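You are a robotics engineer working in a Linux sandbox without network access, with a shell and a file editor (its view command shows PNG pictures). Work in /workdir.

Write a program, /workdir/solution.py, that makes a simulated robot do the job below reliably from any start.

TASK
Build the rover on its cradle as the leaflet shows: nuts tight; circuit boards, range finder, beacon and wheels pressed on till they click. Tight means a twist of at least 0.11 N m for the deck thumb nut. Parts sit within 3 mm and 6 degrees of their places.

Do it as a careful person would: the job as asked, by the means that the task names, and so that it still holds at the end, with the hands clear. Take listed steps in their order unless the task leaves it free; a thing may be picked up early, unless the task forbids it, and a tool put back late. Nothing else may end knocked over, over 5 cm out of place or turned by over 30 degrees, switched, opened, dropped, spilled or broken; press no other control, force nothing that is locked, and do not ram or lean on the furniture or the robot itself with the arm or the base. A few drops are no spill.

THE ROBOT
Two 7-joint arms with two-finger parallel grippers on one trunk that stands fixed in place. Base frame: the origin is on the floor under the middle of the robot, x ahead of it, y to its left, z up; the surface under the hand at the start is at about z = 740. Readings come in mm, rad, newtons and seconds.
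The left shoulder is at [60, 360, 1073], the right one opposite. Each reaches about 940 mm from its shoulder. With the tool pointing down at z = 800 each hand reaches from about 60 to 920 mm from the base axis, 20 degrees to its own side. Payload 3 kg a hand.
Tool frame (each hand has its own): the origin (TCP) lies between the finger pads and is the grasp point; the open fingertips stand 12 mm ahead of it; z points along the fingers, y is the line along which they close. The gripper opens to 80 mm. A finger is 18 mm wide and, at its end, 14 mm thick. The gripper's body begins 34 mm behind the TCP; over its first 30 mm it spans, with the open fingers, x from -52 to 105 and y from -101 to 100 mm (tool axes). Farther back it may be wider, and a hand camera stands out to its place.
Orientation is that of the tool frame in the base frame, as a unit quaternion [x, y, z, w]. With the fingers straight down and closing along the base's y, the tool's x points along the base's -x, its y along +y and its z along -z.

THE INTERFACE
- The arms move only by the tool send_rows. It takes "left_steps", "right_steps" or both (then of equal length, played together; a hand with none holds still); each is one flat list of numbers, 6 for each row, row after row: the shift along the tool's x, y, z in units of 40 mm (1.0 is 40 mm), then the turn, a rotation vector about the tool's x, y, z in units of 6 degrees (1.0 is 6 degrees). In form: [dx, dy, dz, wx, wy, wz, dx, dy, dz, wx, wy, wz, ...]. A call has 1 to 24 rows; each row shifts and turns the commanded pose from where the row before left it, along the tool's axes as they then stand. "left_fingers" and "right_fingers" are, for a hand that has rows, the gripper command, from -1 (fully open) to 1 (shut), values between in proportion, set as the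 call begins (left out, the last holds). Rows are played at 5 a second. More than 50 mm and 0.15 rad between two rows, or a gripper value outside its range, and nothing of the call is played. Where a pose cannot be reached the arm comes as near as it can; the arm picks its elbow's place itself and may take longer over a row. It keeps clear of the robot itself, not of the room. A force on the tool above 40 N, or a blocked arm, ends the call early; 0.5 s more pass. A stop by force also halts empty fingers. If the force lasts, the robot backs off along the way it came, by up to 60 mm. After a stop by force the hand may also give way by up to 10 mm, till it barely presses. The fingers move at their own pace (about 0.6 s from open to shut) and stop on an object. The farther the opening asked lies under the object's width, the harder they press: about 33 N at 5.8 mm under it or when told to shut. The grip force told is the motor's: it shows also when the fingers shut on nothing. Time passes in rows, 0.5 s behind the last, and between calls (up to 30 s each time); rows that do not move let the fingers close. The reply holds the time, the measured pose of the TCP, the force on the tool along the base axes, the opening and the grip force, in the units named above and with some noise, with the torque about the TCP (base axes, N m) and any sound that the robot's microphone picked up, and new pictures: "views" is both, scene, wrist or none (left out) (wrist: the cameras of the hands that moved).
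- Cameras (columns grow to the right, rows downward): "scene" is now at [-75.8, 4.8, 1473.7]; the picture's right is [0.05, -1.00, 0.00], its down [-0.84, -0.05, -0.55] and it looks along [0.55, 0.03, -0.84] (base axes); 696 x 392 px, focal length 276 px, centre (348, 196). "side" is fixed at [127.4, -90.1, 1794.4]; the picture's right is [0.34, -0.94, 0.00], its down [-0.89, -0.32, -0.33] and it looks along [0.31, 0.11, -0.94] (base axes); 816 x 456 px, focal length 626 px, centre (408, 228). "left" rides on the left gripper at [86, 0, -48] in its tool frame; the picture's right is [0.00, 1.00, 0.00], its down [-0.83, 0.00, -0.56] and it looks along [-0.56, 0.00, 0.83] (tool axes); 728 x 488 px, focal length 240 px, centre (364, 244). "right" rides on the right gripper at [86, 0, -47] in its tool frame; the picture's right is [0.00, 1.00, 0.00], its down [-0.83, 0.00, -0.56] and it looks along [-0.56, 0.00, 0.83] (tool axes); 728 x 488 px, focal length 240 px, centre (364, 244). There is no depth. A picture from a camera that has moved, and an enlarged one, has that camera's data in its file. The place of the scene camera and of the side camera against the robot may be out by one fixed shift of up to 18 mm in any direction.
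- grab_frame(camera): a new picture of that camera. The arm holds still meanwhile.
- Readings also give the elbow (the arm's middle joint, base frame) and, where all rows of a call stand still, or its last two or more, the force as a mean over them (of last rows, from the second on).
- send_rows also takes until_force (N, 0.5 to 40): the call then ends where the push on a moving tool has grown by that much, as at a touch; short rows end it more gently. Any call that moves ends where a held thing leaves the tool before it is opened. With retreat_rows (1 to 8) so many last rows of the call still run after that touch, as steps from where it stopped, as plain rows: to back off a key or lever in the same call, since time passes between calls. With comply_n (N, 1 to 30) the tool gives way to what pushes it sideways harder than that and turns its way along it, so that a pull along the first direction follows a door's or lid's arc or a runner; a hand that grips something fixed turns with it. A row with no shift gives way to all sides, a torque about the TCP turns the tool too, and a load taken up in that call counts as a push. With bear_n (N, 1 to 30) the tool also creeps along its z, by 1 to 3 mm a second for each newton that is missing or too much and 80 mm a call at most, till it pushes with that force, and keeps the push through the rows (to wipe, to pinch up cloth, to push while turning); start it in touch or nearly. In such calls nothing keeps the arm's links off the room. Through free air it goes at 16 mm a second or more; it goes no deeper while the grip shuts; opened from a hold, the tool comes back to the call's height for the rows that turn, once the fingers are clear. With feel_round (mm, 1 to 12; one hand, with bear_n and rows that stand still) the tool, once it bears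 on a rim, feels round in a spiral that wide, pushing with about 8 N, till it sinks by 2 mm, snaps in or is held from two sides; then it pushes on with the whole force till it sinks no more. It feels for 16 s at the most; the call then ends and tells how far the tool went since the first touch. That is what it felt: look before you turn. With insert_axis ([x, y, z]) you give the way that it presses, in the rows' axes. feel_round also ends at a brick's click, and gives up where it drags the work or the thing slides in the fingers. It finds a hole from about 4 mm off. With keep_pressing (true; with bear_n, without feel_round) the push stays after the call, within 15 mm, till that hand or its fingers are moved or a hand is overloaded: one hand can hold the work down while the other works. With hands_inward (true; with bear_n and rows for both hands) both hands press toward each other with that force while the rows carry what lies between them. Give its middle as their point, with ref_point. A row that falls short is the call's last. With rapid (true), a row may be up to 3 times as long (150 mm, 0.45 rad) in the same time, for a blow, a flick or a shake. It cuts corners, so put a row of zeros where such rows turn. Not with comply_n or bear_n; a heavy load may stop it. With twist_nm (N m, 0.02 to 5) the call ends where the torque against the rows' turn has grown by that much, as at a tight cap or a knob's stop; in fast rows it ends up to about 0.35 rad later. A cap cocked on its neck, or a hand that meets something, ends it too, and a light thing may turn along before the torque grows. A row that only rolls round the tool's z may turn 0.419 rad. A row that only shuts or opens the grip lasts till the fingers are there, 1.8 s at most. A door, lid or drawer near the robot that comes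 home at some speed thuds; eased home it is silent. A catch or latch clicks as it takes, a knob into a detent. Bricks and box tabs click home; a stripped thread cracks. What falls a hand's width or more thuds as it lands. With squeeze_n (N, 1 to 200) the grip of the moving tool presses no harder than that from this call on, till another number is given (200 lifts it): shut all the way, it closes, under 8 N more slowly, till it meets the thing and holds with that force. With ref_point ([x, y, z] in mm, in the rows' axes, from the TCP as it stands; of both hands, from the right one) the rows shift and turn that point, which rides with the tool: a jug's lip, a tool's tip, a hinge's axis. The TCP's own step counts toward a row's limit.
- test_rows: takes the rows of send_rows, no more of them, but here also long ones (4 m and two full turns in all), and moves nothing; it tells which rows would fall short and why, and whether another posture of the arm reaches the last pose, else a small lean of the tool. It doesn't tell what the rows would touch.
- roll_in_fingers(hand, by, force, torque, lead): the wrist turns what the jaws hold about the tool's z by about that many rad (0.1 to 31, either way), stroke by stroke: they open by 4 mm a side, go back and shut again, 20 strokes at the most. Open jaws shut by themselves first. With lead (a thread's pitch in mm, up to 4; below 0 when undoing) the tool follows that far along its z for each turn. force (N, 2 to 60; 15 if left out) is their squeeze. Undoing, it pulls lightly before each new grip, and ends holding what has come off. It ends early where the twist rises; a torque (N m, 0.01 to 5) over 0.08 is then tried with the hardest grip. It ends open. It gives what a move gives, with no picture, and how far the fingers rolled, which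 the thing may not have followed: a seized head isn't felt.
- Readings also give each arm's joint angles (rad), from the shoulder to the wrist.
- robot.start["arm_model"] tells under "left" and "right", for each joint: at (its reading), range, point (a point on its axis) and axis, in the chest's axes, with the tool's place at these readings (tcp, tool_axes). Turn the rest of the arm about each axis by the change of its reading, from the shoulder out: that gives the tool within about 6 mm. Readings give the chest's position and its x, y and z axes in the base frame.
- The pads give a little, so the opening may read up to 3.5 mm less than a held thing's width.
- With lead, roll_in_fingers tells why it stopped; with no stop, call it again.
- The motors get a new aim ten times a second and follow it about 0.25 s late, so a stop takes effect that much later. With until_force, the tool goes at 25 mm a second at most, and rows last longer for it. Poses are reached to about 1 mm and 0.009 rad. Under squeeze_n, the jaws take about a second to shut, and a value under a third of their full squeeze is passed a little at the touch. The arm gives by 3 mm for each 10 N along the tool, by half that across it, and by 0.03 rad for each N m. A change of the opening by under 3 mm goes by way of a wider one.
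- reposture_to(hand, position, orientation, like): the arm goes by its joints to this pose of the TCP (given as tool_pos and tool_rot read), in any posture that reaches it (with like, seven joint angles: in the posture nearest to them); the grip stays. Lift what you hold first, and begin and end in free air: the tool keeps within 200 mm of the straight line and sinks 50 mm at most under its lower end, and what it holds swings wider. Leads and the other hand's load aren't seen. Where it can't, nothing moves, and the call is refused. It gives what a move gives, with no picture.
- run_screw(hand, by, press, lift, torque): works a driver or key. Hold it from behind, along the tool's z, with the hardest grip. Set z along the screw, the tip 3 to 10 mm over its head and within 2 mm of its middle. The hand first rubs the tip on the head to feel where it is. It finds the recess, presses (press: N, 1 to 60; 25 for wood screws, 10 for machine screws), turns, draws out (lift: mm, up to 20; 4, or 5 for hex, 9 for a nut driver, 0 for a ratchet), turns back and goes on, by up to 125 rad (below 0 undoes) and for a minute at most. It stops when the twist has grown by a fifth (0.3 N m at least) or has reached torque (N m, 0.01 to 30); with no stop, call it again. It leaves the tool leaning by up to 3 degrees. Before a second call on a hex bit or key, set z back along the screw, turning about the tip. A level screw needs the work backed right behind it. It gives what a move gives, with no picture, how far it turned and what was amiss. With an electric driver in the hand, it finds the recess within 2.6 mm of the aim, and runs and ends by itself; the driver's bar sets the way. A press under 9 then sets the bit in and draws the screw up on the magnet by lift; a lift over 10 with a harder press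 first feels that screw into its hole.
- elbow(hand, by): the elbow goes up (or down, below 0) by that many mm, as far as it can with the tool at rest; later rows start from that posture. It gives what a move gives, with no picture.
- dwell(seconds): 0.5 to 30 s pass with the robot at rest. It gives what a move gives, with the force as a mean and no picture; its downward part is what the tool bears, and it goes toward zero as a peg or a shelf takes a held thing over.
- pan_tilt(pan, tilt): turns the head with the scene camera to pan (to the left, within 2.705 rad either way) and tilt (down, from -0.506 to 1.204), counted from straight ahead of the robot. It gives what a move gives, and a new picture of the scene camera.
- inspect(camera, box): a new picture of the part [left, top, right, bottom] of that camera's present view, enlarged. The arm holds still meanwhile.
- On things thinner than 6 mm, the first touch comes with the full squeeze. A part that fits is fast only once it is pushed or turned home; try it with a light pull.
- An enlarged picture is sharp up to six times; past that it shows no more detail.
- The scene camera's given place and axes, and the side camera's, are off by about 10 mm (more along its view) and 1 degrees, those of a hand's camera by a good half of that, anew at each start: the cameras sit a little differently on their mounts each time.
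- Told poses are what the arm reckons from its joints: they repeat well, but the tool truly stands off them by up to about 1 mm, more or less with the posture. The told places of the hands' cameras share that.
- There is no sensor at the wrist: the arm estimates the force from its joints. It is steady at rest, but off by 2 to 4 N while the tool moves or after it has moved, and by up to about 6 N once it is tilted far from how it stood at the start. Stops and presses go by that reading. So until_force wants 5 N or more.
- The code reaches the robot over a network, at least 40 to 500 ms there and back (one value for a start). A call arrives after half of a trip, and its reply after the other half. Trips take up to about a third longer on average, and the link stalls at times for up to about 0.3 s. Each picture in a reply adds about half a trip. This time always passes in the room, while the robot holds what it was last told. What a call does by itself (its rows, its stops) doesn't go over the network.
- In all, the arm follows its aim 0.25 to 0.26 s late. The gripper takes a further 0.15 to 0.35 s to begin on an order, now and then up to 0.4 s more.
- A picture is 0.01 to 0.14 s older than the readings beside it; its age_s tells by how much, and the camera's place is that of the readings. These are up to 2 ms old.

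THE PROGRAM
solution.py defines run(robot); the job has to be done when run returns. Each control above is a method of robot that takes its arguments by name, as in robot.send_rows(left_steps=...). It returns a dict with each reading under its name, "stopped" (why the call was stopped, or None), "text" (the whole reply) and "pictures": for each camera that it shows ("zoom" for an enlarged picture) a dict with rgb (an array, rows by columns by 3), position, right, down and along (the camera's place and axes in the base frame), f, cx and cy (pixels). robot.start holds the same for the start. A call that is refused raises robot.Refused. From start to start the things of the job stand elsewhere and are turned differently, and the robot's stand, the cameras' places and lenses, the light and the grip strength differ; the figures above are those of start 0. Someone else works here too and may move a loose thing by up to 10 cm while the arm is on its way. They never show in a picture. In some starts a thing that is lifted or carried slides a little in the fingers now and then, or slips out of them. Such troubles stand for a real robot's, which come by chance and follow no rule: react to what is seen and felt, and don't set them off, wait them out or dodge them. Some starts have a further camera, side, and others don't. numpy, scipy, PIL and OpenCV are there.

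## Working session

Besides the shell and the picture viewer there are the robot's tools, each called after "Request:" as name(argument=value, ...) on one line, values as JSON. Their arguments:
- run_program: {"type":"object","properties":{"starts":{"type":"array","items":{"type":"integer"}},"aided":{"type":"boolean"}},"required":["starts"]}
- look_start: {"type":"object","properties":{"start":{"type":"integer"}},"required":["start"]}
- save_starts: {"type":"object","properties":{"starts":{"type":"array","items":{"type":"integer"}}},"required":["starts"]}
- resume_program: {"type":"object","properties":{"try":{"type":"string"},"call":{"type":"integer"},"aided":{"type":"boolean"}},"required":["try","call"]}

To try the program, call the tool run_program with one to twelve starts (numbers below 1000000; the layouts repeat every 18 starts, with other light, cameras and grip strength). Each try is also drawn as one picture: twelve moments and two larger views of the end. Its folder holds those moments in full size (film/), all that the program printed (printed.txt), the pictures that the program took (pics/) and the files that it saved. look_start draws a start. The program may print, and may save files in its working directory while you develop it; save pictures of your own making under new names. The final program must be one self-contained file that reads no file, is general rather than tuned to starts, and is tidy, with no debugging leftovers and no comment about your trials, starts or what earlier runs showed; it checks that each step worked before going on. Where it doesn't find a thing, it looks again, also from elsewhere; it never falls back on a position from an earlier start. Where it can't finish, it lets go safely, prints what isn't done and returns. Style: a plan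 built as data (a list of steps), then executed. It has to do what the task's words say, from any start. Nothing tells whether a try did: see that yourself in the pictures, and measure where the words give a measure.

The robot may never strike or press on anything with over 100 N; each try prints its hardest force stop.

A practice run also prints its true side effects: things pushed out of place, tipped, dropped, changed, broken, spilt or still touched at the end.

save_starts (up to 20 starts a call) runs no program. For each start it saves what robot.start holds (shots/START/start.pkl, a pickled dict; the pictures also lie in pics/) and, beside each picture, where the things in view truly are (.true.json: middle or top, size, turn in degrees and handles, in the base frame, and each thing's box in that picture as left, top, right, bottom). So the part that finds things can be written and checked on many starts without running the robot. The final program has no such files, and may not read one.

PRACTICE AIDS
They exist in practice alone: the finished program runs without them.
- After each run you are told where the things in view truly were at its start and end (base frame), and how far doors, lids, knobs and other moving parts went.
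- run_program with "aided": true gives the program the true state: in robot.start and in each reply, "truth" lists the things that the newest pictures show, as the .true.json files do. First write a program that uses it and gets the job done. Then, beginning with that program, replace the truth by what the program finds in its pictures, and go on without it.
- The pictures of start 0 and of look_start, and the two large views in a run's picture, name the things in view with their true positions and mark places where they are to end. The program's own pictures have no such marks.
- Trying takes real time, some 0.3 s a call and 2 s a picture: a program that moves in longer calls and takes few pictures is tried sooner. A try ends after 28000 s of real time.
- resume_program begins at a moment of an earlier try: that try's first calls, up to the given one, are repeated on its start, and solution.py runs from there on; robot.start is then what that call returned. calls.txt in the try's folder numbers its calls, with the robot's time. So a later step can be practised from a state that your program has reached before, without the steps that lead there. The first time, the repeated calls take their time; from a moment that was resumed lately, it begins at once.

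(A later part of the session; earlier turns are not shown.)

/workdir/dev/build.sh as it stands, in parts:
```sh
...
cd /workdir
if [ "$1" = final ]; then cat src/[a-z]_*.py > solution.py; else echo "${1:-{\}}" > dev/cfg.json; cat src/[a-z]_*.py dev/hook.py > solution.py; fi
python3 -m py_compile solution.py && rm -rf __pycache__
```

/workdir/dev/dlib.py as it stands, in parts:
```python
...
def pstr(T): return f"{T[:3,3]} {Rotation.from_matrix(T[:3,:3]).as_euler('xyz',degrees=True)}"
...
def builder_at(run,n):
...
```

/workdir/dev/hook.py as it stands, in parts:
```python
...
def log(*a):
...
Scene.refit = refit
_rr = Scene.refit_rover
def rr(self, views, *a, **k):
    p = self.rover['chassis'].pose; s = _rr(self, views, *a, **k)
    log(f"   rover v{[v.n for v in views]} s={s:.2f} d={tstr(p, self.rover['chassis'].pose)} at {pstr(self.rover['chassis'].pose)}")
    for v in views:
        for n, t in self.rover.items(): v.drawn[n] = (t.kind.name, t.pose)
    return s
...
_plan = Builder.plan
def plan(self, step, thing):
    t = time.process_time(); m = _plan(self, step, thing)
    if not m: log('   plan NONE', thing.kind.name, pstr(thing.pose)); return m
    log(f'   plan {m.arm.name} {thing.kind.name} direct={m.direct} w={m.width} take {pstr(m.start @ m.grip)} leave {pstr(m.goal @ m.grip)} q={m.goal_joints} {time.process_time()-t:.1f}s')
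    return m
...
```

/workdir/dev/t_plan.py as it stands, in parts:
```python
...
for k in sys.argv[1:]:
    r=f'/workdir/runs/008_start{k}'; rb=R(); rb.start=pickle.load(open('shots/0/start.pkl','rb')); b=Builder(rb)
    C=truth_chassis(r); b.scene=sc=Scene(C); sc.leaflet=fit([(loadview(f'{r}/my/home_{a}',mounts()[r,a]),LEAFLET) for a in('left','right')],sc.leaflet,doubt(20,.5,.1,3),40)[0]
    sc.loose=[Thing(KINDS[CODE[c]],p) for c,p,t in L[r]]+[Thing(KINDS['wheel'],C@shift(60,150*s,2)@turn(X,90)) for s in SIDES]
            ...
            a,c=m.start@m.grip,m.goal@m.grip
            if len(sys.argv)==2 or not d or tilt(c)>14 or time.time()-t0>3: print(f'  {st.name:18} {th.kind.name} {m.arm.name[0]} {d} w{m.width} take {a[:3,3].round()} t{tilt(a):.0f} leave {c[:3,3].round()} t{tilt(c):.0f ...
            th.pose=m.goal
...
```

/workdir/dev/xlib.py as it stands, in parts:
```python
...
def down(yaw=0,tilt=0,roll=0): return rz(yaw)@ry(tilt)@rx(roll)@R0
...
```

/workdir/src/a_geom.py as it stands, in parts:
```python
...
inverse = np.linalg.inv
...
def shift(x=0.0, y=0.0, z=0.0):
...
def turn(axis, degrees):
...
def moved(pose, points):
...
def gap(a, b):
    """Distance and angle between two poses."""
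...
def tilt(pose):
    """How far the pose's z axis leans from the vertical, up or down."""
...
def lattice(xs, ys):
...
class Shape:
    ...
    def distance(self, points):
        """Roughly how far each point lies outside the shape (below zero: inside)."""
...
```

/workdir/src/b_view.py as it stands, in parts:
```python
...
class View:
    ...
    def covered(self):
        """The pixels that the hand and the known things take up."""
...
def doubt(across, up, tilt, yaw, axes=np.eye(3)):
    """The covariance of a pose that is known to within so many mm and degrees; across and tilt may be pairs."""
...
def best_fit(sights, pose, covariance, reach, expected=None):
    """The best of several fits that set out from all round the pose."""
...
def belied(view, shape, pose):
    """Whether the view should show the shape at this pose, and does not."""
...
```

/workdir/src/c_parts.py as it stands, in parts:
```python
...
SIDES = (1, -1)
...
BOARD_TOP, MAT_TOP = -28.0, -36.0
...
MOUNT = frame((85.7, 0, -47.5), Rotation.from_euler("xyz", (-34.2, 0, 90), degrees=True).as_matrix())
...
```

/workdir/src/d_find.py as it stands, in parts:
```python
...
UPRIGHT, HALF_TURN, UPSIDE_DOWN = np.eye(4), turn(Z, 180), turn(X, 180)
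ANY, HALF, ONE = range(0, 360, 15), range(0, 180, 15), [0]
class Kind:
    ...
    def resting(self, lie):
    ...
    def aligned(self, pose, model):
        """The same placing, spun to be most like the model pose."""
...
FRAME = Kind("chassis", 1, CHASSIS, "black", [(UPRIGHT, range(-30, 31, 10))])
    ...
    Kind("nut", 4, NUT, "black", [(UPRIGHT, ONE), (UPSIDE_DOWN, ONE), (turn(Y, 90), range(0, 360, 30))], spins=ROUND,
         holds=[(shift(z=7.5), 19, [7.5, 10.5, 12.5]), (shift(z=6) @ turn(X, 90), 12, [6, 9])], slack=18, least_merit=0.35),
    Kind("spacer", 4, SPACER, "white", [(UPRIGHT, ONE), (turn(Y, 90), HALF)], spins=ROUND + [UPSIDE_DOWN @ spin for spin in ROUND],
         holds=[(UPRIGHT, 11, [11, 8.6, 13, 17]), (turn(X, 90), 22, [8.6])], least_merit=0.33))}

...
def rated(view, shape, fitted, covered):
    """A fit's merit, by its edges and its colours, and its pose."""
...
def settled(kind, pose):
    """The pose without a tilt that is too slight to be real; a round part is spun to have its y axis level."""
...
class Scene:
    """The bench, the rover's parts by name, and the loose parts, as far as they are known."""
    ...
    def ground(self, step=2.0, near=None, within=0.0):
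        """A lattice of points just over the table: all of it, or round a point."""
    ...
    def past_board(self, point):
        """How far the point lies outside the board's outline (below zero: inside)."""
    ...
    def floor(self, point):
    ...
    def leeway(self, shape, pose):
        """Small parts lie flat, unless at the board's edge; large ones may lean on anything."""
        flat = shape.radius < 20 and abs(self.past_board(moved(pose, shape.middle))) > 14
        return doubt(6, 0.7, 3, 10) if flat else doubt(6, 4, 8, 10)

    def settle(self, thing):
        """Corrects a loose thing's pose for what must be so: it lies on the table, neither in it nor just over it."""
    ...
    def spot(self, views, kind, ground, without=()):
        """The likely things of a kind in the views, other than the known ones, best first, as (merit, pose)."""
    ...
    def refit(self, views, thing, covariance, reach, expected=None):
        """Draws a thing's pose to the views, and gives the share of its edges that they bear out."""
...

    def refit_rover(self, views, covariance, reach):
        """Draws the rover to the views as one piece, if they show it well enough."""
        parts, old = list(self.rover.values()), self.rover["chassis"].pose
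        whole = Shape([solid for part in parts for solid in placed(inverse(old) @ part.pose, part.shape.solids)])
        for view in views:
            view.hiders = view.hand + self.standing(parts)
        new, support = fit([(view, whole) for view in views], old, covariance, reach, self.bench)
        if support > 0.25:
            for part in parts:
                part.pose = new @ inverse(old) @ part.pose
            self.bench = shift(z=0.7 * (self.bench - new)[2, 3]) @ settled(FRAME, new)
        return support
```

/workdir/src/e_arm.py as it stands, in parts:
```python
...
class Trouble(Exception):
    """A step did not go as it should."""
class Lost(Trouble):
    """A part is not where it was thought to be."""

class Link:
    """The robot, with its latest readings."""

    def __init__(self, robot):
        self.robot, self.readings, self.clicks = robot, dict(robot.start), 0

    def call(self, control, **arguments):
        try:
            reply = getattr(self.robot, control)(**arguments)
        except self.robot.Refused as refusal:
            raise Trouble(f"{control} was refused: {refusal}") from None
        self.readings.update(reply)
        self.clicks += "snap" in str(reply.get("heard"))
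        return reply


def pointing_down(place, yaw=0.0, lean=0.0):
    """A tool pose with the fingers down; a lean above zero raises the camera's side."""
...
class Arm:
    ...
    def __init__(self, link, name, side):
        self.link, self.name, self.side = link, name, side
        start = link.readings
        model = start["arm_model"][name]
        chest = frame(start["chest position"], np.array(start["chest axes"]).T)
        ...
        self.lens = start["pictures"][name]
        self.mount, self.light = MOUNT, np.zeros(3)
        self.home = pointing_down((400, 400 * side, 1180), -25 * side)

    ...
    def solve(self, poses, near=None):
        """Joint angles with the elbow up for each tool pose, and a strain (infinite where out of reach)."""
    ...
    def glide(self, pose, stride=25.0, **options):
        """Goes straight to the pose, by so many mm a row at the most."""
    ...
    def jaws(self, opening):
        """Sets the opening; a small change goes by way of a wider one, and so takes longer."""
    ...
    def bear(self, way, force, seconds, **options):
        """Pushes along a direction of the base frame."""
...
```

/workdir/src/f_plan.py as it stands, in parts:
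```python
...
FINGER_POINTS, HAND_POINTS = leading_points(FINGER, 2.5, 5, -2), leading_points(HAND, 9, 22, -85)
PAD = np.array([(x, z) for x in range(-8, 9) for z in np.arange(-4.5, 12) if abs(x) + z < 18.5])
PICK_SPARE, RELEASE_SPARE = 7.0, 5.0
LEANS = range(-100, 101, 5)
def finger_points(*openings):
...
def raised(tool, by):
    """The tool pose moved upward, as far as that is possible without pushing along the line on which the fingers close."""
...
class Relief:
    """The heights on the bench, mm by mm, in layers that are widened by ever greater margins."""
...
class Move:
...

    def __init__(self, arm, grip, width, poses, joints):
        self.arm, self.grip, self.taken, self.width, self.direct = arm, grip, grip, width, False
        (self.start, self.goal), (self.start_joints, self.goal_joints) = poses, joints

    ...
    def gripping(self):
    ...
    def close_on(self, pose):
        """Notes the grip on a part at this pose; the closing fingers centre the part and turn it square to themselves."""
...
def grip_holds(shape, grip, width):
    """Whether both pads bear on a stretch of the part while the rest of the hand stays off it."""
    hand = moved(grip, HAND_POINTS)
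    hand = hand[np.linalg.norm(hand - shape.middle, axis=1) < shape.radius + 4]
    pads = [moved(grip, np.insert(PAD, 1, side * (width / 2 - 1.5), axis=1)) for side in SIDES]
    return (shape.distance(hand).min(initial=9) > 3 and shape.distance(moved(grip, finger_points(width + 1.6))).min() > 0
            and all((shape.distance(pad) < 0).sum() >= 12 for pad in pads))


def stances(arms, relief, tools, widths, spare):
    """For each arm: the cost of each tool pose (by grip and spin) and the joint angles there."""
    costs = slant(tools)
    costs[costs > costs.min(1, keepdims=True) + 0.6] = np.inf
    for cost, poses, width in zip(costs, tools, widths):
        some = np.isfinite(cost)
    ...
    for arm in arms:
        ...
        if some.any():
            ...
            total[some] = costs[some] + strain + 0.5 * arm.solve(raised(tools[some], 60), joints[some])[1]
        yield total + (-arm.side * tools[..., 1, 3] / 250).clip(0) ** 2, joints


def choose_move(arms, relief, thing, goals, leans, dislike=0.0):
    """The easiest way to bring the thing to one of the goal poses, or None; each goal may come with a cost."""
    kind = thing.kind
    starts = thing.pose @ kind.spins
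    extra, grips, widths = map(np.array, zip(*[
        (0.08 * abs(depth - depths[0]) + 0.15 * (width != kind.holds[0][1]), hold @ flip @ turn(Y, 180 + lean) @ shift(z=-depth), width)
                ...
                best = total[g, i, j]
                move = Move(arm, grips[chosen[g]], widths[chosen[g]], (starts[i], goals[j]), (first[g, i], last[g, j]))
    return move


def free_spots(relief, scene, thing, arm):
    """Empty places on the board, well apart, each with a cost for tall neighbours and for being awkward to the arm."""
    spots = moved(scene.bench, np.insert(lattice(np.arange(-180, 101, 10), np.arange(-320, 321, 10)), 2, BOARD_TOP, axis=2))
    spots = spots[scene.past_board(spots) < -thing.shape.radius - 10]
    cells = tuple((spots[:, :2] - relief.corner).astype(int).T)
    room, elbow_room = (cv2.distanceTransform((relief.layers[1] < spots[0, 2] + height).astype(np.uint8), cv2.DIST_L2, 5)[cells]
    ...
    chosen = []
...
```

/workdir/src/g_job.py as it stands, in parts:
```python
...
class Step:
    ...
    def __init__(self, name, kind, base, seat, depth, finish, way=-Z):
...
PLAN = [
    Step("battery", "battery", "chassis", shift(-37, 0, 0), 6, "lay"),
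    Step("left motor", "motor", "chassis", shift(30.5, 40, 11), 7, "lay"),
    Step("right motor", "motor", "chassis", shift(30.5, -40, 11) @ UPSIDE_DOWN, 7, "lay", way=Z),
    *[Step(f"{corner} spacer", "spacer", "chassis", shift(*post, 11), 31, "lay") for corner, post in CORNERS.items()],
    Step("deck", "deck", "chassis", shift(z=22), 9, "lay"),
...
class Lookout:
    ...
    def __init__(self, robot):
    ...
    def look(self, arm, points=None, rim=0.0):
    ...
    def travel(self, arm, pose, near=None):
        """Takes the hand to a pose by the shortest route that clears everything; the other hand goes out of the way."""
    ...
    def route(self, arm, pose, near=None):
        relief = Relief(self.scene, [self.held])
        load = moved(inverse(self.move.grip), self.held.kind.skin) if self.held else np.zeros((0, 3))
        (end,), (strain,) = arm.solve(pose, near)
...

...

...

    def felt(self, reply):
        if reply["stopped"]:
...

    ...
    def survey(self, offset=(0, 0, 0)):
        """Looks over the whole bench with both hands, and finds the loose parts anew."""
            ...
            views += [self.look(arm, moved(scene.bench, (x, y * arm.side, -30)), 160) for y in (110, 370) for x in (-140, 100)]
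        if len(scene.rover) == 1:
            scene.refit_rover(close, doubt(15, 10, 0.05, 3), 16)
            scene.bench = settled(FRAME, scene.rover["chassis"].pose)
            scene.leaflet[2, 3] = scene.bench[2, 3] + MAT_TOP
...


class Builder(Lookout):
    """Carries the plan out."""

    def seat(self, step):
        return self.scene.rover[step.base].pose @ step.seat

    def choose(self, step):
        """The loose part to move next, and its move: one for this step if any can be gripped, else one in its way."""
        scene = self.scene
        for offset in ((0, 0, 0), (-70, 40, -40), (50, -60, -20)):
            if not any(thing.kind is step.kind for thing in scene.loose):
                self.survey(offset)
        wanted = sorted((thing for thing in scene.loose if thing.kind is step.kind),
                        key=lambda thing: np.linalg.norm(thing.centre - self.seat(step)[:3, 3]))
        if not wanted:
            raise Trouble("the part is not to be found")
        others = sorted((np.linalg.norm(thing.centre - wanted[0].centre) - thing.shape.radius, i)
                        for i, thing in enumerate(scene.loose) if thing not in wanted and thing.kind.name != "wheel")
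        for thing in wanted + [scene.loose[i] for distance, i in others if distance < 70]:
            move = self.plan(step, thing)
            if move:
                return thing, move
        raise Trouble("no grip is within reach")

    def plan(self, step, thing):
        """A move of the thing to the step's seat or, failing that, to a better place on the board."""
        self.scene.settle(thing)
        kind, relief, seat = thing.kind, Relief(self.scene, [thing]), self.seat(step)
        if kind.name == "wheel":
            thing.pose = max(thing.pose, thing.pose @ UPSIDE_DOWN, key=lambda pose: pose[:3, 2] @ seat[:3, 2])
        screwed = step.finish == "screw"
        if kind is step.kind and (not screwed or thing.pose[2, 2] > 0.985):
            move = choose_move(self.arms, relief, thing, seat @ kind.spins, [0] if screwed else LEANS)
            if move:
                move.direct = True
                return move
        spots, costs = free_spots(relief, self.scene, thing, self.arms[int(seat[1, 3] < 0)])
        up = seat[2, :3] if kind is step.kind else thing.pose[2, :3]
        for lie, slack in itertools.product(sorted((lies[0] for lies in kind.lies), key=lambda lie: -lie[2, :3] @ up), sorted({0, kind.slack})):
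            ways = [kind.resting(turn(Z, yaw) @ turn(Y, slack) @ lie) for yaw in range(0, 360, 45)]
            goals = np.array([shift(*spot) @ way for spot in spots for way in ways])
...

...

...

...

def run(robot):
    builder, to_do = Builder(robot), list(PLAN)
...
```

```bash
cd /workdir && python3 - <<'EOF'
import re
def sub(path, old, new):
    s = open(path).read()
    assert s.count(old) == 1, (path, s.count(old), old[:70])
    open(path, 'w').write(s.replace(old, new))

# ---- e_arm
sub('src/e_arm.py', '''class Link:
''', '''class Stuck(Trouble):
    """A part is half way in, and cannot be tried anew."""


class Link:
''')
sub('src/e_arm.py', "self.mount, self.light = MOUNT, np.zeros(3)", "self.mount, self.light, self.shunned = MOUNT, np.zeros(3), []")

# ---- d_find
sub('src/d_find.py', '''         holds=[(shift(z=7.5), 19, [7.5, 10.5, 12.5]), (shift(z=6) @ turn(X, 90), 12, [6, 9])], slack=18, least_merit=0.35),''',
'''         holds=[(shift(z=7.5), 19, [7.5, 10.5, 12.5]), (shift(z=7.5) @ UPSIDE_DOWN, 19, [8.7]), (shift(z=6) @ turn(X, 90), 12, [6, 9])],
         slack=18, least_merit=0.35),''')
sub('src/d_find.py', "holds=[(UPRIGHT, 11, [11, 8.6, 13, 17])", "holds=[(UPRIGHT, 12, [11, 8.6, 13, 17])")
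sub('src/d_find.py', "flat = shape.radius < 20 and", "flat = shape.radius < 25 and")
sub('src/d_find.py', '''    def refit_rover(self, views, covariance, reach):
        """Draws the rover to the views as one piece, if they show it well enough."""''',
'''    def refit_rover(self, views, covariance, reach, least=0.25):
        """Draws the rover to the views as one piece, if they bear out that least share of its edges; tells whether they do."""''')
sub('src/d_find.py', '''        if support > 0.25:
            for part in parts:''', '''        if support > least:
            for part in parts:''')
sub('src/d_find.py', '''            self.bench = shift(z=0.7 * (self.bench - new)[2, 3]) @ settled(FRAME, new)
        return support''', '''            self.bench = shift(z=0.7 * (self.bench - new)[2, 3]) @ settled(FRAME, new)
        return support > least''')

# ---- f_plan
sub('src/f_plan.py', '''    def __init__(self, arm, grip, width, poses, joints):
        self.arm, self.grip, self.taken, self.width, self.direct = arm, grip, grip, width, False
''', '''    def __init__(self, arm, grip, width, poses, joints, taking):
        self.arm, self.grip, self.taken, self.width, self.direct, self.taking = arm, grip, grip, width, False, taking
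''')
sub('src/f_plan.py', '''    """Whether both pads bear on a stretch of the part while the rest of the hand stays off it."""
    hand = moved(grip, HAND_POINTS)
    hand = hand[np.linalg.norm(hand - shape.middle, axis=1) < shape.radius + 4]
    pads = [moved(grip, np.insert(PAD, 1, side * (width / 2 - 1.5), axis=1)) for side in SIDES]
    return (shape.distance(hand).min(initial=9) > 3 and shape.distance(moved(grip, finger_points(width + 1.6))).min() > 0
            and all((shape.distance(pad) < 0).sum() >= 12 for pad in pads))
''', '''    """Whether both pads bear on a stretch of the part and reach well past where it is widest, while the hand stays off it."""
    def bearing(pad, sunk):
        return min((shape.distance(moved(grip, np.insert(pad, 1, side * (width / 2 - sunk), axis=1))) < 0).sum() for side in SIDES)

    hand = moved(grip, HAND_POINTS)
    hand = hand[np.linalg.norm(hand - shape.middle, axis=1) < shape.radius + 4]
    return (shape.distance(hand).min(initial=9) > 3 and shape.distance(moved(grip, finger_points(width + 1.6))).min() > 0
            and bearing(PAD, 1.5) >= 12 and bearing(PAD[PAD[:, 1] < 8.6], 0.35) > 0)
''')
sub('src/f_plan.py', '''    """For each arm: the cost of each tool pose (by grip and spin) and the joint angles there."""''',
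'''    """For each arm: the cost of each tool pose (by grip and spin) and the joint angles there.

    An arm does not swing far across the trunk, and dislikes poses near those at which it has had trouble.
    """''')
sub('src/f_plan.py', '''        yield total + (-arm.side * tools[..., 1, 3] / 250).clip(0) ** 2, joints


def choose_move(arms, relief, thing, goals, leans, dislike=0.0):
    """The easiest way to bring the thing to one of the goal poses, or None; each goal may come with a cost."""
    kind = thing.kind
    starts = thing.pose @ kind.spins
''', '''        total[joints[..., 0] > 1.05] = np.inf
        for bad in arm.shunned:
            apart, askew = ((tools - bad)[..., :3, 3] ** 2).sum(-1), ((tools - bad)[..., :3, :3] ** 2).sum((-1, -2))
            total += np.exp(-apart / 60 ** 2) * (0.7 + 1.3 * np.exp(-askew / 0.72))
        yield total + (-arm.side * tools[..., 1, 3] / 250).clip(0) ** 2, joints


def easiest(arms, relief, tools, opening, dislike=0.0):
    """The arm, tool pose and joint angles that suit best among the tool poses, each of which may come with a cost."""
    costs, joints = (np.array(values)[:, 0] for values in zip(*stances(arms, relief, tools[None], [opening], 0)))
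    if not np.isfinite(costs).any():
        raise Trouble("a place is out of reach")
    i, j = np.unravel_index((costs + dislike).argmin(), costs.shape)
    return arms[i], tools[j], joints[i, j]


def choose_move(arms, relief, kind, starts, goals, leans, dislike=0.0):
    """The easiest way to bring a part from one of the start poses to one of the goal poses, or None."""
''')
sub('src/f_plan.py', "(starts[i], goals[j]), (first[g, i], last[g, j]))", "(starts[i], goals[j]), (first[g, i], last[g, j]), taking[g, i])")
sub('src/f_plan.py', '''def free_spots(relief, scene, thing, arm):
    """Empty places on the board, well apart, each with a cost for tall neighbours and for being awkward to the arm."""''',
'''def free_spots(relief, scene, thing, arm, away):
    """Empty places on the board, so far away from the thing, each with a cost for tall neighbours and an awkward reach."""''')
sub('src/f_plan.py', "    spots = spots[scene.past_board(spots) < -thing.shape.radius - 10]\n",
 "    spots = spots[(scene.past_board(spots) < -thing.shape.radius - 10) & (np.linalg.norm(spots - thing.centre, axis=2) > away)]\n")

# ---- g_job: Lookout
sub('src/g_job.py', "load = moved(inverse(self.move.grip), self.held.kind.skin) if self.held else np.zeros((0, 3))",
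 "load = moved(inverse(self.move.grip), self.held.kind.skin) if self.held and arm is self.move.arm else np.zeros((0, 3))")
sub('src/g_job.py', '''    def felt(self, reply):''', '''    def rise(self):
        """Lifts each hand that is low."""
        for arm in self.arms:
            height = arm.pose[2, 3] - self.scene.bench[2, 3]
            if height < 80:
                arm.glide(raised(arm.pose, 90 - height))

    def felt(self, reply):''')
sub('src/g_job.py', '''        if len(scene.rover) == 1:
            scene.refit_rover(close, doubt(15, 10, 0.05, 3), 16)
            scene.bench''', '''        bare = len(scene.rover) == 1
        scene.refit_rover(close, doubt(15, 10 if bare else 1, 0.05, 3), 16)
        if bare:
            scene.bench''')

s = open('src/g_job.py').read()
a, b = s.index('class Builder(Lookout):'), s.index('def run(robot):')
new = '''class Builder(Lookout):
    """Carries the plan out."""

    def seat(self, step):
        return self.scene.rover[step.base].pose @ step.seat

    def choose(self, step):
        """The loose part to move next, and its move: one for this step if any can be gripped, else one in its way."""
        scene = self.scene
        for offset in ((0, 0, 0), (-70, 40, -40), (50, -60, -20)):
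            if not any(thing.kind is step.kind for thing in scene.loose):
                self.survey(offset)
        wanted = sorted((thing for thing in scene.loose if thing.kind is step.kind),
                        key=lambda thing: np.linalg.norm(thing.centre - self.seat(step)[:3, 3]))
        if not wanted:
            raise Trouble("the part is not to be found")
        for from_near, thing in itertools.product((False, True), wanted):
            if from_near:
                self.examine(thing)
            move = self.plan(step, thing)
            if move:
                return thing, move
        for thing in wanted:
            near = [other for other in scene.loose if other not in wanted and other.kind.name != "wheel"
                    and np.linalg.norm(other.centre - thing.centre) < other.shape.radius + 90]
            for group in [[other] for other in near] + [near]:
                for other in group if group and self.plan(step, thing, group) else []:
                    move = self.plan(step, other)
                    if move:
                        return other, move
        raise Trouble("no grip is within reach")

    def plan(self, step, thing, without=()):
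        """A move of the thing to the step's seat or, failing that, to a better place on the board; else None.

        Where there is no room to grip the thing squarely it is gripped askew, and turns as the fingers close.
        """
        self.scene.settle(thing)
        kind, relief, seat = thing.kind, Relief(self.scene, [thing, *without]), self.seat(step)
        if kind.name == "wheel":
            thing.pose = max(thing.pose, thing.pose @ UPSIDE_DOWN, key=lambda pose: pose[:3, 2] @ seat[:3, 2])
        wanted, screwed = kind is step.kind, step.finish == "screw"
        spots, costs = free_spots(relief, self.scene, thing, self.arms[int(seat[1, 3] < 0)], 0 if wanted else 150)
        lies = sorted((lies[0] for lies in kind.lies), key=lambda lie: -lie[2, :3] @ (seat if wanted else thing.pose)[2, :3])
        for skews in ([0], [-12, 12]):
            starts = np.vstack([shift(*thing.centre) @ turn(Z, skew) @ shift(*-thing.centre) @ thing.pose @ kind.spins for skew in skews])
            if wanted and (not screwed or thing.pose[2, 2] > 0.985):
                move = choose_move(self.arms, relief, kind, starts, seat @ kind.spins, [0] if screwed else LEANS)
                if move:
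                    move.direct = True
                    return move
            for lie, slack in itertools.product(lies, sorted({0, kind.slack})):
                ways = [kind.resting(turn(Z, yaw) @ turn(Y, slack) @ lie) for yaw in range(0, 360, 45)]
                goals = np.array([shift(*spot) @ way for spot in spots for way in ways])
                move = choose_move(self.arms, relief, kind, starts, goals, LEANS, np.repeat(costs, len(ways)))
                if move:
                    return move
        return None

    def examine(self, thing):
        """Looks at the thing from near, with the hand that gets over it most easily."""
        tools = np.array([pointing_down(thing.centre + 110 * Z, yaw, lean) for yaw in ANY for lean in (-15, 0, 15)])
        arm, tool, joints = easiest(self.arms, Relief(self.scene), tools, 80)
        self.travel(arm, tool, joints)
        arm.jaws(80)
        self.refind(arm, thing)

    def refind(self, arm, thing):
        """Looks for the thing where it should be, then round about, and gives the view. A thing that is gone is forgotten."""
        scene, shape, was = self.scene, thing.shape, thing.pose
        for within in (12 + shape.radius / 4, 130):
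            view = self.look(arm, thing.centre, 0.9 * shape.radius + max(within, 35))
            found = scene.spot([view], thing.kind, scene.ground(1.5, thing.centre, within + shape.radius), [thing])
            found.append(rated(view, shape, best_fit([(view, shape)], was, scene.leeway(shape, was), 4), view.covered()))
            merit, pose = max(found, key=lambda option: option[0])
            if merit > thing.kind.least_merit:
                thing.pose = pose
                return view
        scene.loose.remove(thing)
        raise Lost("the part is not where it was")

    def approach(self, step, thing):
        """Goes over the thing and looks at it, till the move that suits it starts beneath the hand; gives the views."""
        views = []
        for _ in range(5):
            move, arm, was = self.move, self.move.arm, thing.centre
            over = np.array([raised(move.start @ move.grip, by) for by in np.linspace(110, 55, 5)])
            self.travel(arm, over[np.isfinite(arm.solve(over, move.start_joints)[1]).argmax()], move.start_joints)
            arm.jaws(move.width + PICK_SPARE)
            view = self.refind(arm, thing)
            views = [*views, view] if np.linalg.norm(thing.centre - was) < 8 else [view]
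            if len(views) > 1:
                self.scene.refit(views, thing, self.scene.leeway(thing.shape, thing.pose), 4)
            if len(views) > 2 and gap(thing.kind.aligned(thing.pose, move.start), move.start)[1] < 20:
                return views
            better = self.plan(step, thing)
            if not better:
                raise Trouble("no grip is within reach")
            self.move, (aside, askew) = better, gap(arm.pose, raised(better.start @ better.grip, 85))
            if (better.arm, better.width) == (arm, move.width) and aside < 45 and askew < 20 and (
                    np.abs(better.start_joints - move.start_joints).max() < 0.6):
                return views
        raise Trouble("the part does not stay put")

    def pick(self, step):
        """Takes hold of the next part and lifts it."""
        thing, self.move = self.choose(step)
        views, move, scene = self.approach(step, thing), self.move, self.scene
        arm = move.arm
        self.felt(arm.glide(raised(move.start @ move.grip, 40)))
        views.append(self.look(arm, thing.corners, 12))
        scene.refit(views, thing, scene.leeway(thing.shape, thing.pose), 3)
        if belied(views[-1], thing.shape, thing.pose):
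            raise Trouble("the part has moved")
        thing.pose = thing.kind.aligned(settled(thing.kind, thing.pose), move.start)
        tool = shift(*thing.centre - moved(move.start, thing.shape.middle)) @ move.start @ move.grip
        self.felt(arm.glide(raised(tool, 22)))
        if arm.glide(tool, until_force=8)["stopped"]:
            if gap(arm.pose, tool)[0] > 3.5:
                raise Trouble("the fingers came down on something")
            arm.glide(raised(arm.pose, 1))
        arm.jaws(0)
        if not move.gripping():
            arm.jaws(move.width + PICK_SPARE)
            raise Trouble("the grip missed")
        move.close_on(thing.pose)
        self.held = thing
        self.felt(arm.glide(raised(arm.pose, 60)))

    def sight(self, step, views):
        """Brings the rover's pose, and above all that of the step's base, in line with the views."""
        scene = self.scene
        if scene.refit_rover(views, doubt(2, 1.5, 0.3, 0.6), 4) or scene.refit_rover(views, doubt(6, 1.5, 0.3, 2), 12, 0.35):
            scene.refit(views, scene.rover[step.base], doubt(0.4, 0.2, 0.2, 0.3), 1.2)

    def check_grip(self, *others):
        """Measures how the part sits in the fingers, in a picture that also shows the other points.

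        The part is taken to have slid only if that explains the picture clearly better.
        """
        move, thing = self.move, self.held
        if not move.gripping():
            raise Trouble("the part has slipped out")
        thing.pose = move.part
        view, fits = self.look(move.arm, np.vstack([thing.corners, *others]), 22), []
        for spread, reach, least in ((((1.5, 0.5), 2, 0.7, 0.7), 3, 0.0), (((2, 0.6), 3, (2, 6), 2), 6, 0.12)):
            thing.pose = move.part
            support = self.scene.refit([view], thing, doubt(*spread, view.tool[:3, :3]), reach, view.tool @ inverse(move.taken))
            fits += [(support - least, thing.pose)] * int(support > 0.27)
        if not fits:
            raise Trouble("the part does not sit right in the fingers")
        thing.pose = max(fits, key=lambda option: option[0])[1]
        move.grip = inverse(thing.pose) @ view.tool
        view.hand = view.hand + [(thing.shape, thing.pose)]
        return view

    def way(self, step):
        return self.seat(step)[:3, :3] @ step.way

    def tool_at(self, step, short):
        """The tool pose that holds the part so many mm short of its seat."""
        return shift(*-short * self.way(step)) @ step.kind.aligned(self.seat(step), self.move.goal) @ self.move.grip

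    def short(self, step):
        """How far the held part is from its seat, along its way."""
        return (self.seat(step) - self.move.part)[:3, 3] @ self.way(step)

    def brace(self, step):
        """Holds the board down with the free hand, near the line of a sideways push, so that it does not slide."""
        arm, = (arm for arm in self.arms if arm is not self.move.arm)
        spots = np.insert(lattice(np.arange(-125, 101, 25), arm.side * np.arange(140, 301, 40)), 2, BOARD_TOP + 15, axis=2)
        spots = moved(self.scene.bench, spots.reshape(-1, 3)) - self.seat(step)[:3, 3]
        spots = np.repeat(spots[np.linalg.norm(spots, axis=1) > 270], 8, axis=0)
        tools = np.array([pointing_down(self.seat(step)[:3, 3] + spot, 45 * i) for i, spot in enumerate(spots)])
        _, tool, joints = easiest([arm], Relief(self.scene), tools, 25, np.linalg.norm(np.cross(spots, self.way(step)), axis=1) / 100)
        arm.jaws(25)
        self.route(arm, raised(tool, 50), joints)
        self.felt(arm.glide(raised(tool, 8)))
        arm.glide(raised(tool, -8), 2.0, until_force=6)
        arm.bear(-Z, 20, 1, keep_pressing=True)

    def line_up(self, step):
        """Brings the held part to just before its base, by two pictures of both."""
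        arm, views = self.move.arm, []
        for short, over in ((5, 35), (7, 0)):
            self.felt(arm.glide(raised(self.tool_at(step, step.depth + short), over)))
            views.append(self.check_grip(moved(self.seat(step), step.kind.shape.corners)))
            self.sight(step, views)
        self.felt(arm.glide(self.tool_at(step, step.depth + 4)))

    def lay(self, step):
        """Lets the part find its way down, if it has not; tells whether it is down."""
        if self.short(step) > 1.8:
            self.move.arm.bear(self.way(step), 10, 1, feel_round=3)
        return self.short(step) < 2.5

    def press(self, step):
        """Presses the part on, if it has not clicked yet; tells whether it has clicked."""
        arm, way = self.move.arm, self.way(step)
        if not self.link.clicks:
            arm.bear(way, 16, 1, feel_round=3)
        if not self.link.clicks and self.short(step) < step.depth - 2:
            arm.glide(shift(*6 * way) @ arm.pose, 1.0, until_force=25)
        return self.link.clicks > 0

    def screw(self, step):
        """Sets the nut on its post and runs it down till it takes the twist; tells whether it found the post.

        The hand wanders while it rolls, so it is set back round the nut after every few strokes.
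        """
        arm = self.move.arm
        nut = inverse(self.move.grip)
        if np.linalg.norm(nut[:2, 3]) > 1.8 or tilt(nut) > 4:
            raise Trouble("the nut is askew in the fingers")
        arm.bear(self.way(step), 8, 1, feel_round=3)
        if not 2 < self.short(step) < 7.5:
            return False
        station = (*self.move.part[:2, 3], self.seat(step)[2, 3] + 18.5)
        self.held, rolled, stops = None, 0.0, 0
        for by in [6.5] + [13] * 11:
            reply = self.link.call("roll_in_fingers", hand=arm.name, by=by, force=20, torque=0.17, lead=0.8)
            rolled += reply["fingers rolled"]
            if "twist" in (reply["stopped"] or ""):
                stops += 1
                if rolled < 25:
                    raise Stuck("the nut jams before it is down")
                if reply["fingers rolled"] < 0.3 or stops > 3:
                    return True
            arm.jaws(31)
            arm.glide(pointing_down(station, np.degrees(np.arctan2(-arm.pose[0, 1], arm.pose[1, 1]))), until_force=8)
        raise Stuck("the nut does not get tight")

    def check_seated(self, step, thing):
        """Makes sure by sight, from a second place if need be, that a part sits on its seat."""
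        arm, views, spread = self.move.arm, [], doubt(0.6, 0.6, 2, 2)
        spread[:3, :3] += 4 * np.outer(self.way(step), self.way(step))
        for _ in range(2):
            views.append(self.look(arm, thing.corners, 25))
            self.sight(step, views)
            seat = thing.pose = step.kind.aligned(self.seat(step), thing.pose)
            support = self.scene.refit(views, thing, spread, 4)
            aside, askew = gap(thing.pose, step.kind.aligned(seat, thing.pose))
            if support > 0.25 and aside < 2.8 and askew < 6:
                return
            arm.glide(raised(arm.pose, 35))
        raise Trouble("the part is not home")

    def insert(self, step):
        """Brings the held part home. One that is pressed on is known to be so by its click, a nut by its twist."""
        move, arm, thing = self.move, self.move.arm, self.held
        self.travel(arm, raised(self.tool_at(step, step.depth + 5), 45), move.goal_joints)
        if abs(self.way(step)[2]) < 0.5:
            self.brace(step)
        for _ in range(4):
            self.line_up(step)
            self.link.clicks = 0
            arm.glide(self.tool_at(step, -3), 2.0, until_force=8)
            if getattr(self, step.finish)(step):
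                break
            self.felt(arm.glide(shift(*(self.short(step) - step.depth - 6) * self.way(step)) @ arm.pose, 4.0))
        else:
            raise Trouble("the part does not go in")
        thing.pose = step.kind.aligned(self.seat(step), move.part)
        self.release()
        if step.finish == "lay":
            self.check_seated(step, thing)
        self.scene.loose.remove(thing)
        self.scene.rover[step.name] = thing
        self.rise()

    def release(self):
        arm = self.move.arm
        if arm.opening < self.move.width + 3:
            arm.jaws(self.move.width + RELEASE_SPARE)
        self.held = None
        arm.glide(raised(arm.pose, 45))

    def set_down(self, goal, joints):
        move, arm, thing = self.move, self.move.arm, self.held
        self.travel(arm, raised(goal @ move.grip, 55), joints)
        self.felt(arm.glide(raised(goal @ move.grip, 20)))
        with contextlib.suppress(Trouble):
            self.check_grip()
        arm.glide(shift(z=-5) @ goal @ move.grip, 2.0, until_force=6)
        thing.pose = move.part
        self.release()

    def recover(self):
        """Leaves the hands empty and in free air; a part that has slipped out is looked for beneath the hand."""
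        scene, move, thing = self.scene, self.move, self.held
        slipped = thing and not move.gripping()
        if slipped:
            self.held, below = None, move.part[:3, 3]
            thing.pose = move.start
            if np.linalg.norm((below - thing.centre)[:2]) > 40:
                thing.pose = shift(*below[:2], scene.floor(below)) @ thing.kind.lies[0][0]
        self.rise()
        if slipped:
            self.refind(move.arm, thing)
        elif thing:
            self.set_down(move.start, move.start_joints)

    def fit_part(self, step):
        """Brings a part home, by way of the board where it first needs another grip, and tries otherwise after a trouble."""
        troubles, trouble, self.move = 0, None, None
        for arm in self.arms:
            arm.shunned = []
        for _ in range(16):
            try:
                if trouble:
                    self.recover()
                    if isinstance(trouble, Lost) or troubles % 3 == 0:
                        self.survey()
                    trouble = None
                self.pick(step)
                if self.move.direct:
                    return self.insert(step)
                self.set_down(self.move.goal, self.move.goal_joints)
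            except Stuck:
                raise
            except Trouble as new:
                troubles, trouble = troubles + 1, new
                if self.move:
                    self.move.arm.shunned.append((self.move.goal if self.held else self.move.start) @ self.move.grip)
        raise trouble or Trouble("the part could not be brought to its place")

    def withdraw(self):
        """Puts down whatever is held, and takes both hands clear of the work."""
        for _ in range(3):
            with contextlib.suppress(Trouble):
                if self.scene:
                    self.recover()
                    self.travel(self.arms[0], self.arms[0].home)
                return


'''
open('src/g_job.py', 'w').write(s[:a] + new + s[b:])

# ---- dev hook
sub('dev/hook.py', '''    log(f"   rover v{[v.n for v in views]} s={s:.2f} d=''', '''    log(f"   rover v{[v.n for v in views]} s={_SUP[0]:.2f}{'' if s else ' NO'} d=''')
sub('dev/hook.py', '''_rr = Scene.refit_rover
''', '''_fit = fit; _SUP = [0]
def fit(*a, **k):
    r = _fit(*a, **k); _SUP[0] = r[1]; return r
_rr = Scene.refit_rover
''')
sub('dev/hook.py', '''def plan(self, step, thing):
    t = time.process_time(); m = _plan(self, step, thing)''', '''def plan(self, step, thing, *a):
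    t = time.process_time(); m = _plan(self, step, thing, *a)''')
sub('dev/hook.py', "direct={m.direct} w={m.width} take", "direct={m.direct} c={m.taking:.1f} w={m.width} take")
sub('dev/t_plan.py', "if len(sys.argv)==2 or not d or tilt(c)>14 or time.time()-t0>3: print(f'  {st.name:18} {th.kind.name} {m.arm.name[0]} {d} w{m.width}",
 "if len(sys.argv)==2 or not d or tilt(c)>14 or time.time()-t0>3 or m.taking>2.5: print(f'  {st.name:18} {th.kind.name} {m.arm.name[0]} {d} c{m.taking:.1f} skew{gap(th.kind.aligned(th.pose,m.start),m.start)[1]:.0f} w{m.width}")
sub('dev/t_plan.py', "b=Builder(rb)\n", "b=Builder(rb); b.examine=lambda t: print('  (examine)')\n")
EOF
dev/build.sh '{}' && ls -d runs/008_* | sed 's/.*start//' | sort -n | tr '\n' ' '
```

```text
0 2 3 7 10 12 13 15 16 19 22 26 
```

```bash
cd /workdir && (timeout 560 python3 dev/t_plan.py 0 2 3 7 10 12 > /tmp/p1.txt 2>&1 &  timeout 560 python3 dev/t_plan.py 13 15 16 19 22 26 > /tmp/p2.txt 2>&1; wait); cat /tmp/p1.txt /tmp/p2.txt | cut -c1-170
```

```text
start 0 [480.    0.  775.8]
  rear right spacer  spacer l True c0.9 skew0 w12 take [384. 304. 769.] t20 leave [560. -41. 797.] t20 cam 165 1.3s
  front left spacer  spacer l True c1.5 skew0 w12 take [327. 300. 769.] t25 leave [407.  37. 797.] t25 cam 135 1.4s
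  (examine)
  front right spacer finder l False c2.1 skew0 w19 take [273. 366. 770.] t45 leave [ 382. -180.  778.] t45 cam 135 4.2s
  front right spacer spacer l False c3.4 skew0 w12 take [317. 361. 755.] t45 leave [316. 236. 763.] t45 cam -135 1.1s
  front right spacer spacer l True c4.1 skew0 w12 take [300. 220. 764.] t55 leave [404. -50. 801.] t35 cam -90 0.6s
  front right nut    nut r False c2.2 skew0 w19 take [ 575. -358.  759.] t21 leave [ 544. -314.  763.] t52 cam 135 0.4s
  shield             shield r True c1.4 skew0 w54 take [ 290. -131.  767.] t15 leave [473.   0. 841.] t15 cam -0 0.5s
start 2 [ 630.  -150.   775.8]
  range finder       finder l True c3.2 skew0 w42 take [514.  73. 772.] t35 leave [ 548. -150.  839.] t55 cam -0 0.3s
start 3 [680.    0.  775.8]
  front right spacer spacer l False c3.2 skew0 w12 take [604. 365. 760.] t50 leave [502. 238. 772.] t40 cam 135 1.2s
  front left nut     nut l False c4.5 skew0 w19 take [ 458. -241.  759.] t20 leave [593. 187. 767.] t20 cam 135 1.3s
  shield             shield r True c0.9 skew0 w54 take [ 473. -297.  766.] t3 leave [679.   0. 841.] t15 cam 180 0.2s
start 7 [630.    0.  775.8]
  rear right spacer  spacer r False c4.0 skew0 w12 take [403.   4. 756.] t54 leave [ 710. -320.  773.] t35 cam -90 1.4s
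start 10 [630.    0.  775.8]
  front right spacer spacer l False c1.4 skew0 w12 take [764. 188. 755.] t1 leave [540. 180. 762.] t0 cam 180 0.8s
  front right spacer spacer r True c3.6 skew0 w12 take [528. 180. 766.] t45 leave [554. -52. 799.] t45 cam -90 0.7s
start 12 [530.  -50.  775.8]
  front right spacer spacer l True c1.2 skew0 w12 take [307. 201. 761.] t25 leave [451. -93. 797.] t25 cam 45 1.9s
  rear right nut     nut r False c3.3 skew0 w19 take [ 425. -413.  760.] t35 leave [ 457. -367.  762.] t55 cam 135 0.4s
  front left nut     nut r False c1.6 skew0 w19 take [ 332. -458.  757.] t20 leave [ 544. -340.  765.] t20 cam 180 1.1s
start 13 [530.    0.  775.8]
  rear right nut     nut r False c1.2 skew0 w19 take [ 335. -193.  765.] t20 leave [ 624. -300.  765.] t20 cam 180 2.3s
  front left nut     nut r False c1.4 skew0 w19 take [319. 103. 762.] t7 leave [ 363. -157.  767.] t20 cam -135 1.7s
  front right nut    nut r False c1.4 skew0 w19 take [ 350. -264.  765.] t20 leave [ 624. -300.  765.] t20 cam 180 2.1s
start 15 [580.    0.  775.8]
  range finder       finder r False c1.3 skew0 w48 take [352.  -8. 766.] t5 leave [ 430. -145.  774.] t0 cam -90 0.8s
  range finder       finder r False c3.3 skew0 w48 take [ 430. -133.  776.] t45 leave [ 446. -170.  786.] t40 cam -0 0.8s
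start 16 [580.  -50.  775.8]
  left motor         motor l True c2.7 skew0 w19.0 take [536.  99. 769.] t0 leave [616. -10. 797.] t0 cam 180 0.5s
  rear left spacer   spacer r False c3.3 skew0 w12 take [711.  32. 757.] t11 leave [ 578. -350.  765.] t10 cam 180 1.0s
  front left spacer  spacer l True c1.0 skew0 w12 take [351. 203. 761.] t15 leave [506. -12. 797.] t15 cam 135 1.1s
  front right spacer spacer r True c2.1 skew0 w12 take [ 592. -350.  766.] t45 leave [ 504. -102.  799.] t45 cam -90 0.6s
  front left nut     nut r False c1.0 skew0 w19 take [371.   2. 761.] t0 leave [ 584. -350.  767.] t20 cam 180 1.3s
  front right nut    nut r False c3.8 skew0 w19 take [ 640. -408.  759.] t20 leave [ 580. -356.  763.] t52 cam 90 0.3s
  range finder       finder r True c2.1 skew0 w19 take [ 635. -144.  785.] t15 leave [512. -48. 839.] t15 cam -90 0.8s
start 19 [680.  -50.  775.8]
  rear left spacer   spacer l True c3.2 skew0 w12 take [809.  10. 768.] t10 leave [753. -10. 804.] t10 cam 180 1.0s
  shield             shield r True c3.8 skew0 w54 take [ 533. -101.  773.] t30 leave [682. -50. 842.] t30 cam -0 1.1s
  range finder       finder r True c0.9 skew0 w19 take [586.  44. 779.] t15 leave [612. -51. 833.] t15 cam 90 0.8s
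start 22 [ 530.  -150.   775.8]
  rear right spacer  spacer r True c1.4 skew0 w12 take [ 324. -206.  763.] t20 leave [ 610. -189.  799.] t20 cam -165 1.2s
  rear right nut     nut r False c2.7 skew0 w19 take [ 609. -241.  768.] t5 leave [ 570. -459.  768.] t5 cam -90 0.8s
  controller         controller r True c1.8 skew0 w70 take [ 343. -396.  764.] t20 leave [ 530. -154.  823.] t20 cam 90 0.6s
start 26 [580.  -50.  775.8]
  front left spacer  spacer l True c3.5 skew0 w12 take [357. -22. 758.] t44 leave [504.   2. 799.] t45 cam 90 0.6s
```

```bash
cd /workdir && cat > dev/t.py <<'EOF'
exec(open('/workdir/dev/dlib.py').read())
for run,n,name in (('015_start106',157,'front right spacer'),('015_start100',294,'front right nut'),('015_start111',154,'front right spacer'),('015_start101',238,'front left nut'),('015_start108',416,'range finder')):
    b=builder_at(run,n); b.examine=lambda t: print('  (examine)'); st=[s for s in PLAN if s.name==name][0]
    print(run,name,[pstr(t.pose) for t in b.scene.loose if t.kind is st.kind])
    for i in range(4):
        t0=time.time()
        try: th,m=b.choose(st)
        except Trouble as e: print('  FAIL',e,time.time()-t0); break
        a,c=m.start@m.grip,m.goal@m.grip
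        print(f'  {th.kind.name} {m.arm.name[0]} {m.direct} c{m.taking:.1f} skew{gap(th.kind.aligned(th.pose,m.start),m.start)[1]:.0f} w{m.width} take {pstr(a)} t{tilt(a):.0f} leave {c[:3,3].round()} t{tilt(c):.0f} {time.time()-t0:.1f}s')
        th.pose=m.goal
        if st.kind.slack and 5<tilt(th.pose)<25: th.pose=shift(*th.pose[:2,3],b.scene.bench[2,3]+BOARD_TOP)
        if m.direct: break
EOF
python3 dev/t.py
```

```text
015_start106 front right spacer ['[715.62  50.59 745.67] [180.    89.13 -17.18]']
  spacer r False c1.5 skew12 w12 take [713.55  50.77 756.57] [180.    10.87 174.82] t11 leave [ 577. -340.  764.] t10 1.1s
  spacer r True c2.1 skew0 w12 take [ 591.07 -340.4   765.62] [180. -45. 180.] t45 leave [ 504. -102.  799.] t45 0.4s
015_start100 front right nut ['[ 640.68 -273.36  760.87] [177.68  -1.28   1.13]']
  nut r False c0.8 skew0 w19 take [ 640.68 -273.36  760.38] [180.     0.   -43.87] t0 leave [ 577. -300.  760.] t0 0.3s
  nut r False c0.8 skew0 w19 take [ 576.73 -299.89  760.38] [180.   0. 135.] t0 leave [ 577. -300.  760.] t0 0.3s
  nut r False c0.8 skew0 w19 take [ 576.73 -299.89  760.38] [180.   0. 135.] t0 leave [ 577. -300.  760.] t0 0.3s
  nut r False c0.8 skew0 w19 take [ 576.73 -299.89  760.38] [180.   0. 135.] t0 leave [ 577. -300.  760.] t0 0.3s
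015_start111 front right spacer ['[601.97 350.98 745.79] [ 6.32 86.3  98.73]']
  spacer l True c2.2 skew0 w12 take [601.68 357.74 756.92] [180.    31.32  92.4 ] t31 leave [601. -51. 794.] t55 0.4s
015_start101 front left nut ['[ 606.35 -358.49  739.29] [-1.65 -0.54 -1.37]', '[ 252.42 -268.12  739.24] [-0.75 -1.12  1.16]']
  nut r False c2.4 skew0 w19 take [ 258.45 -268.    755.5 ] [ 180.    -35.   -178.84] t35 leave [ 309. -153.  764.] t35 1.3s
  nut r False c1.4 skew0 w19 take [ 307.07 -154.43  764.77] [ 180.  -20. -135.] t20 leave [ 307. -154.  765.] t20 1.7s
  nut r False c1.4 skew0 w19 take [ 307.07 -154.43  764.77] [-180.  -20. -135.] t20 leave [ 307. -154.  765.] t20 1.8s
  nut r False c1.4 skew0 w19 take [ 307.07 -154.43  764.77] [-180.  -20. -135.] t20 leave [ 307. -154.  765.] t20 1.8s
015_start108 range finder ['[271.78 366.39 737.06] [ -0.24   0.7  -44.25]']
  finder l True c3.2 skew0 w48 take [279.78 358.6  772.52] [180.   -35.   135.75] t35 leave [424.  -1. 834.] t35 1.6s
```

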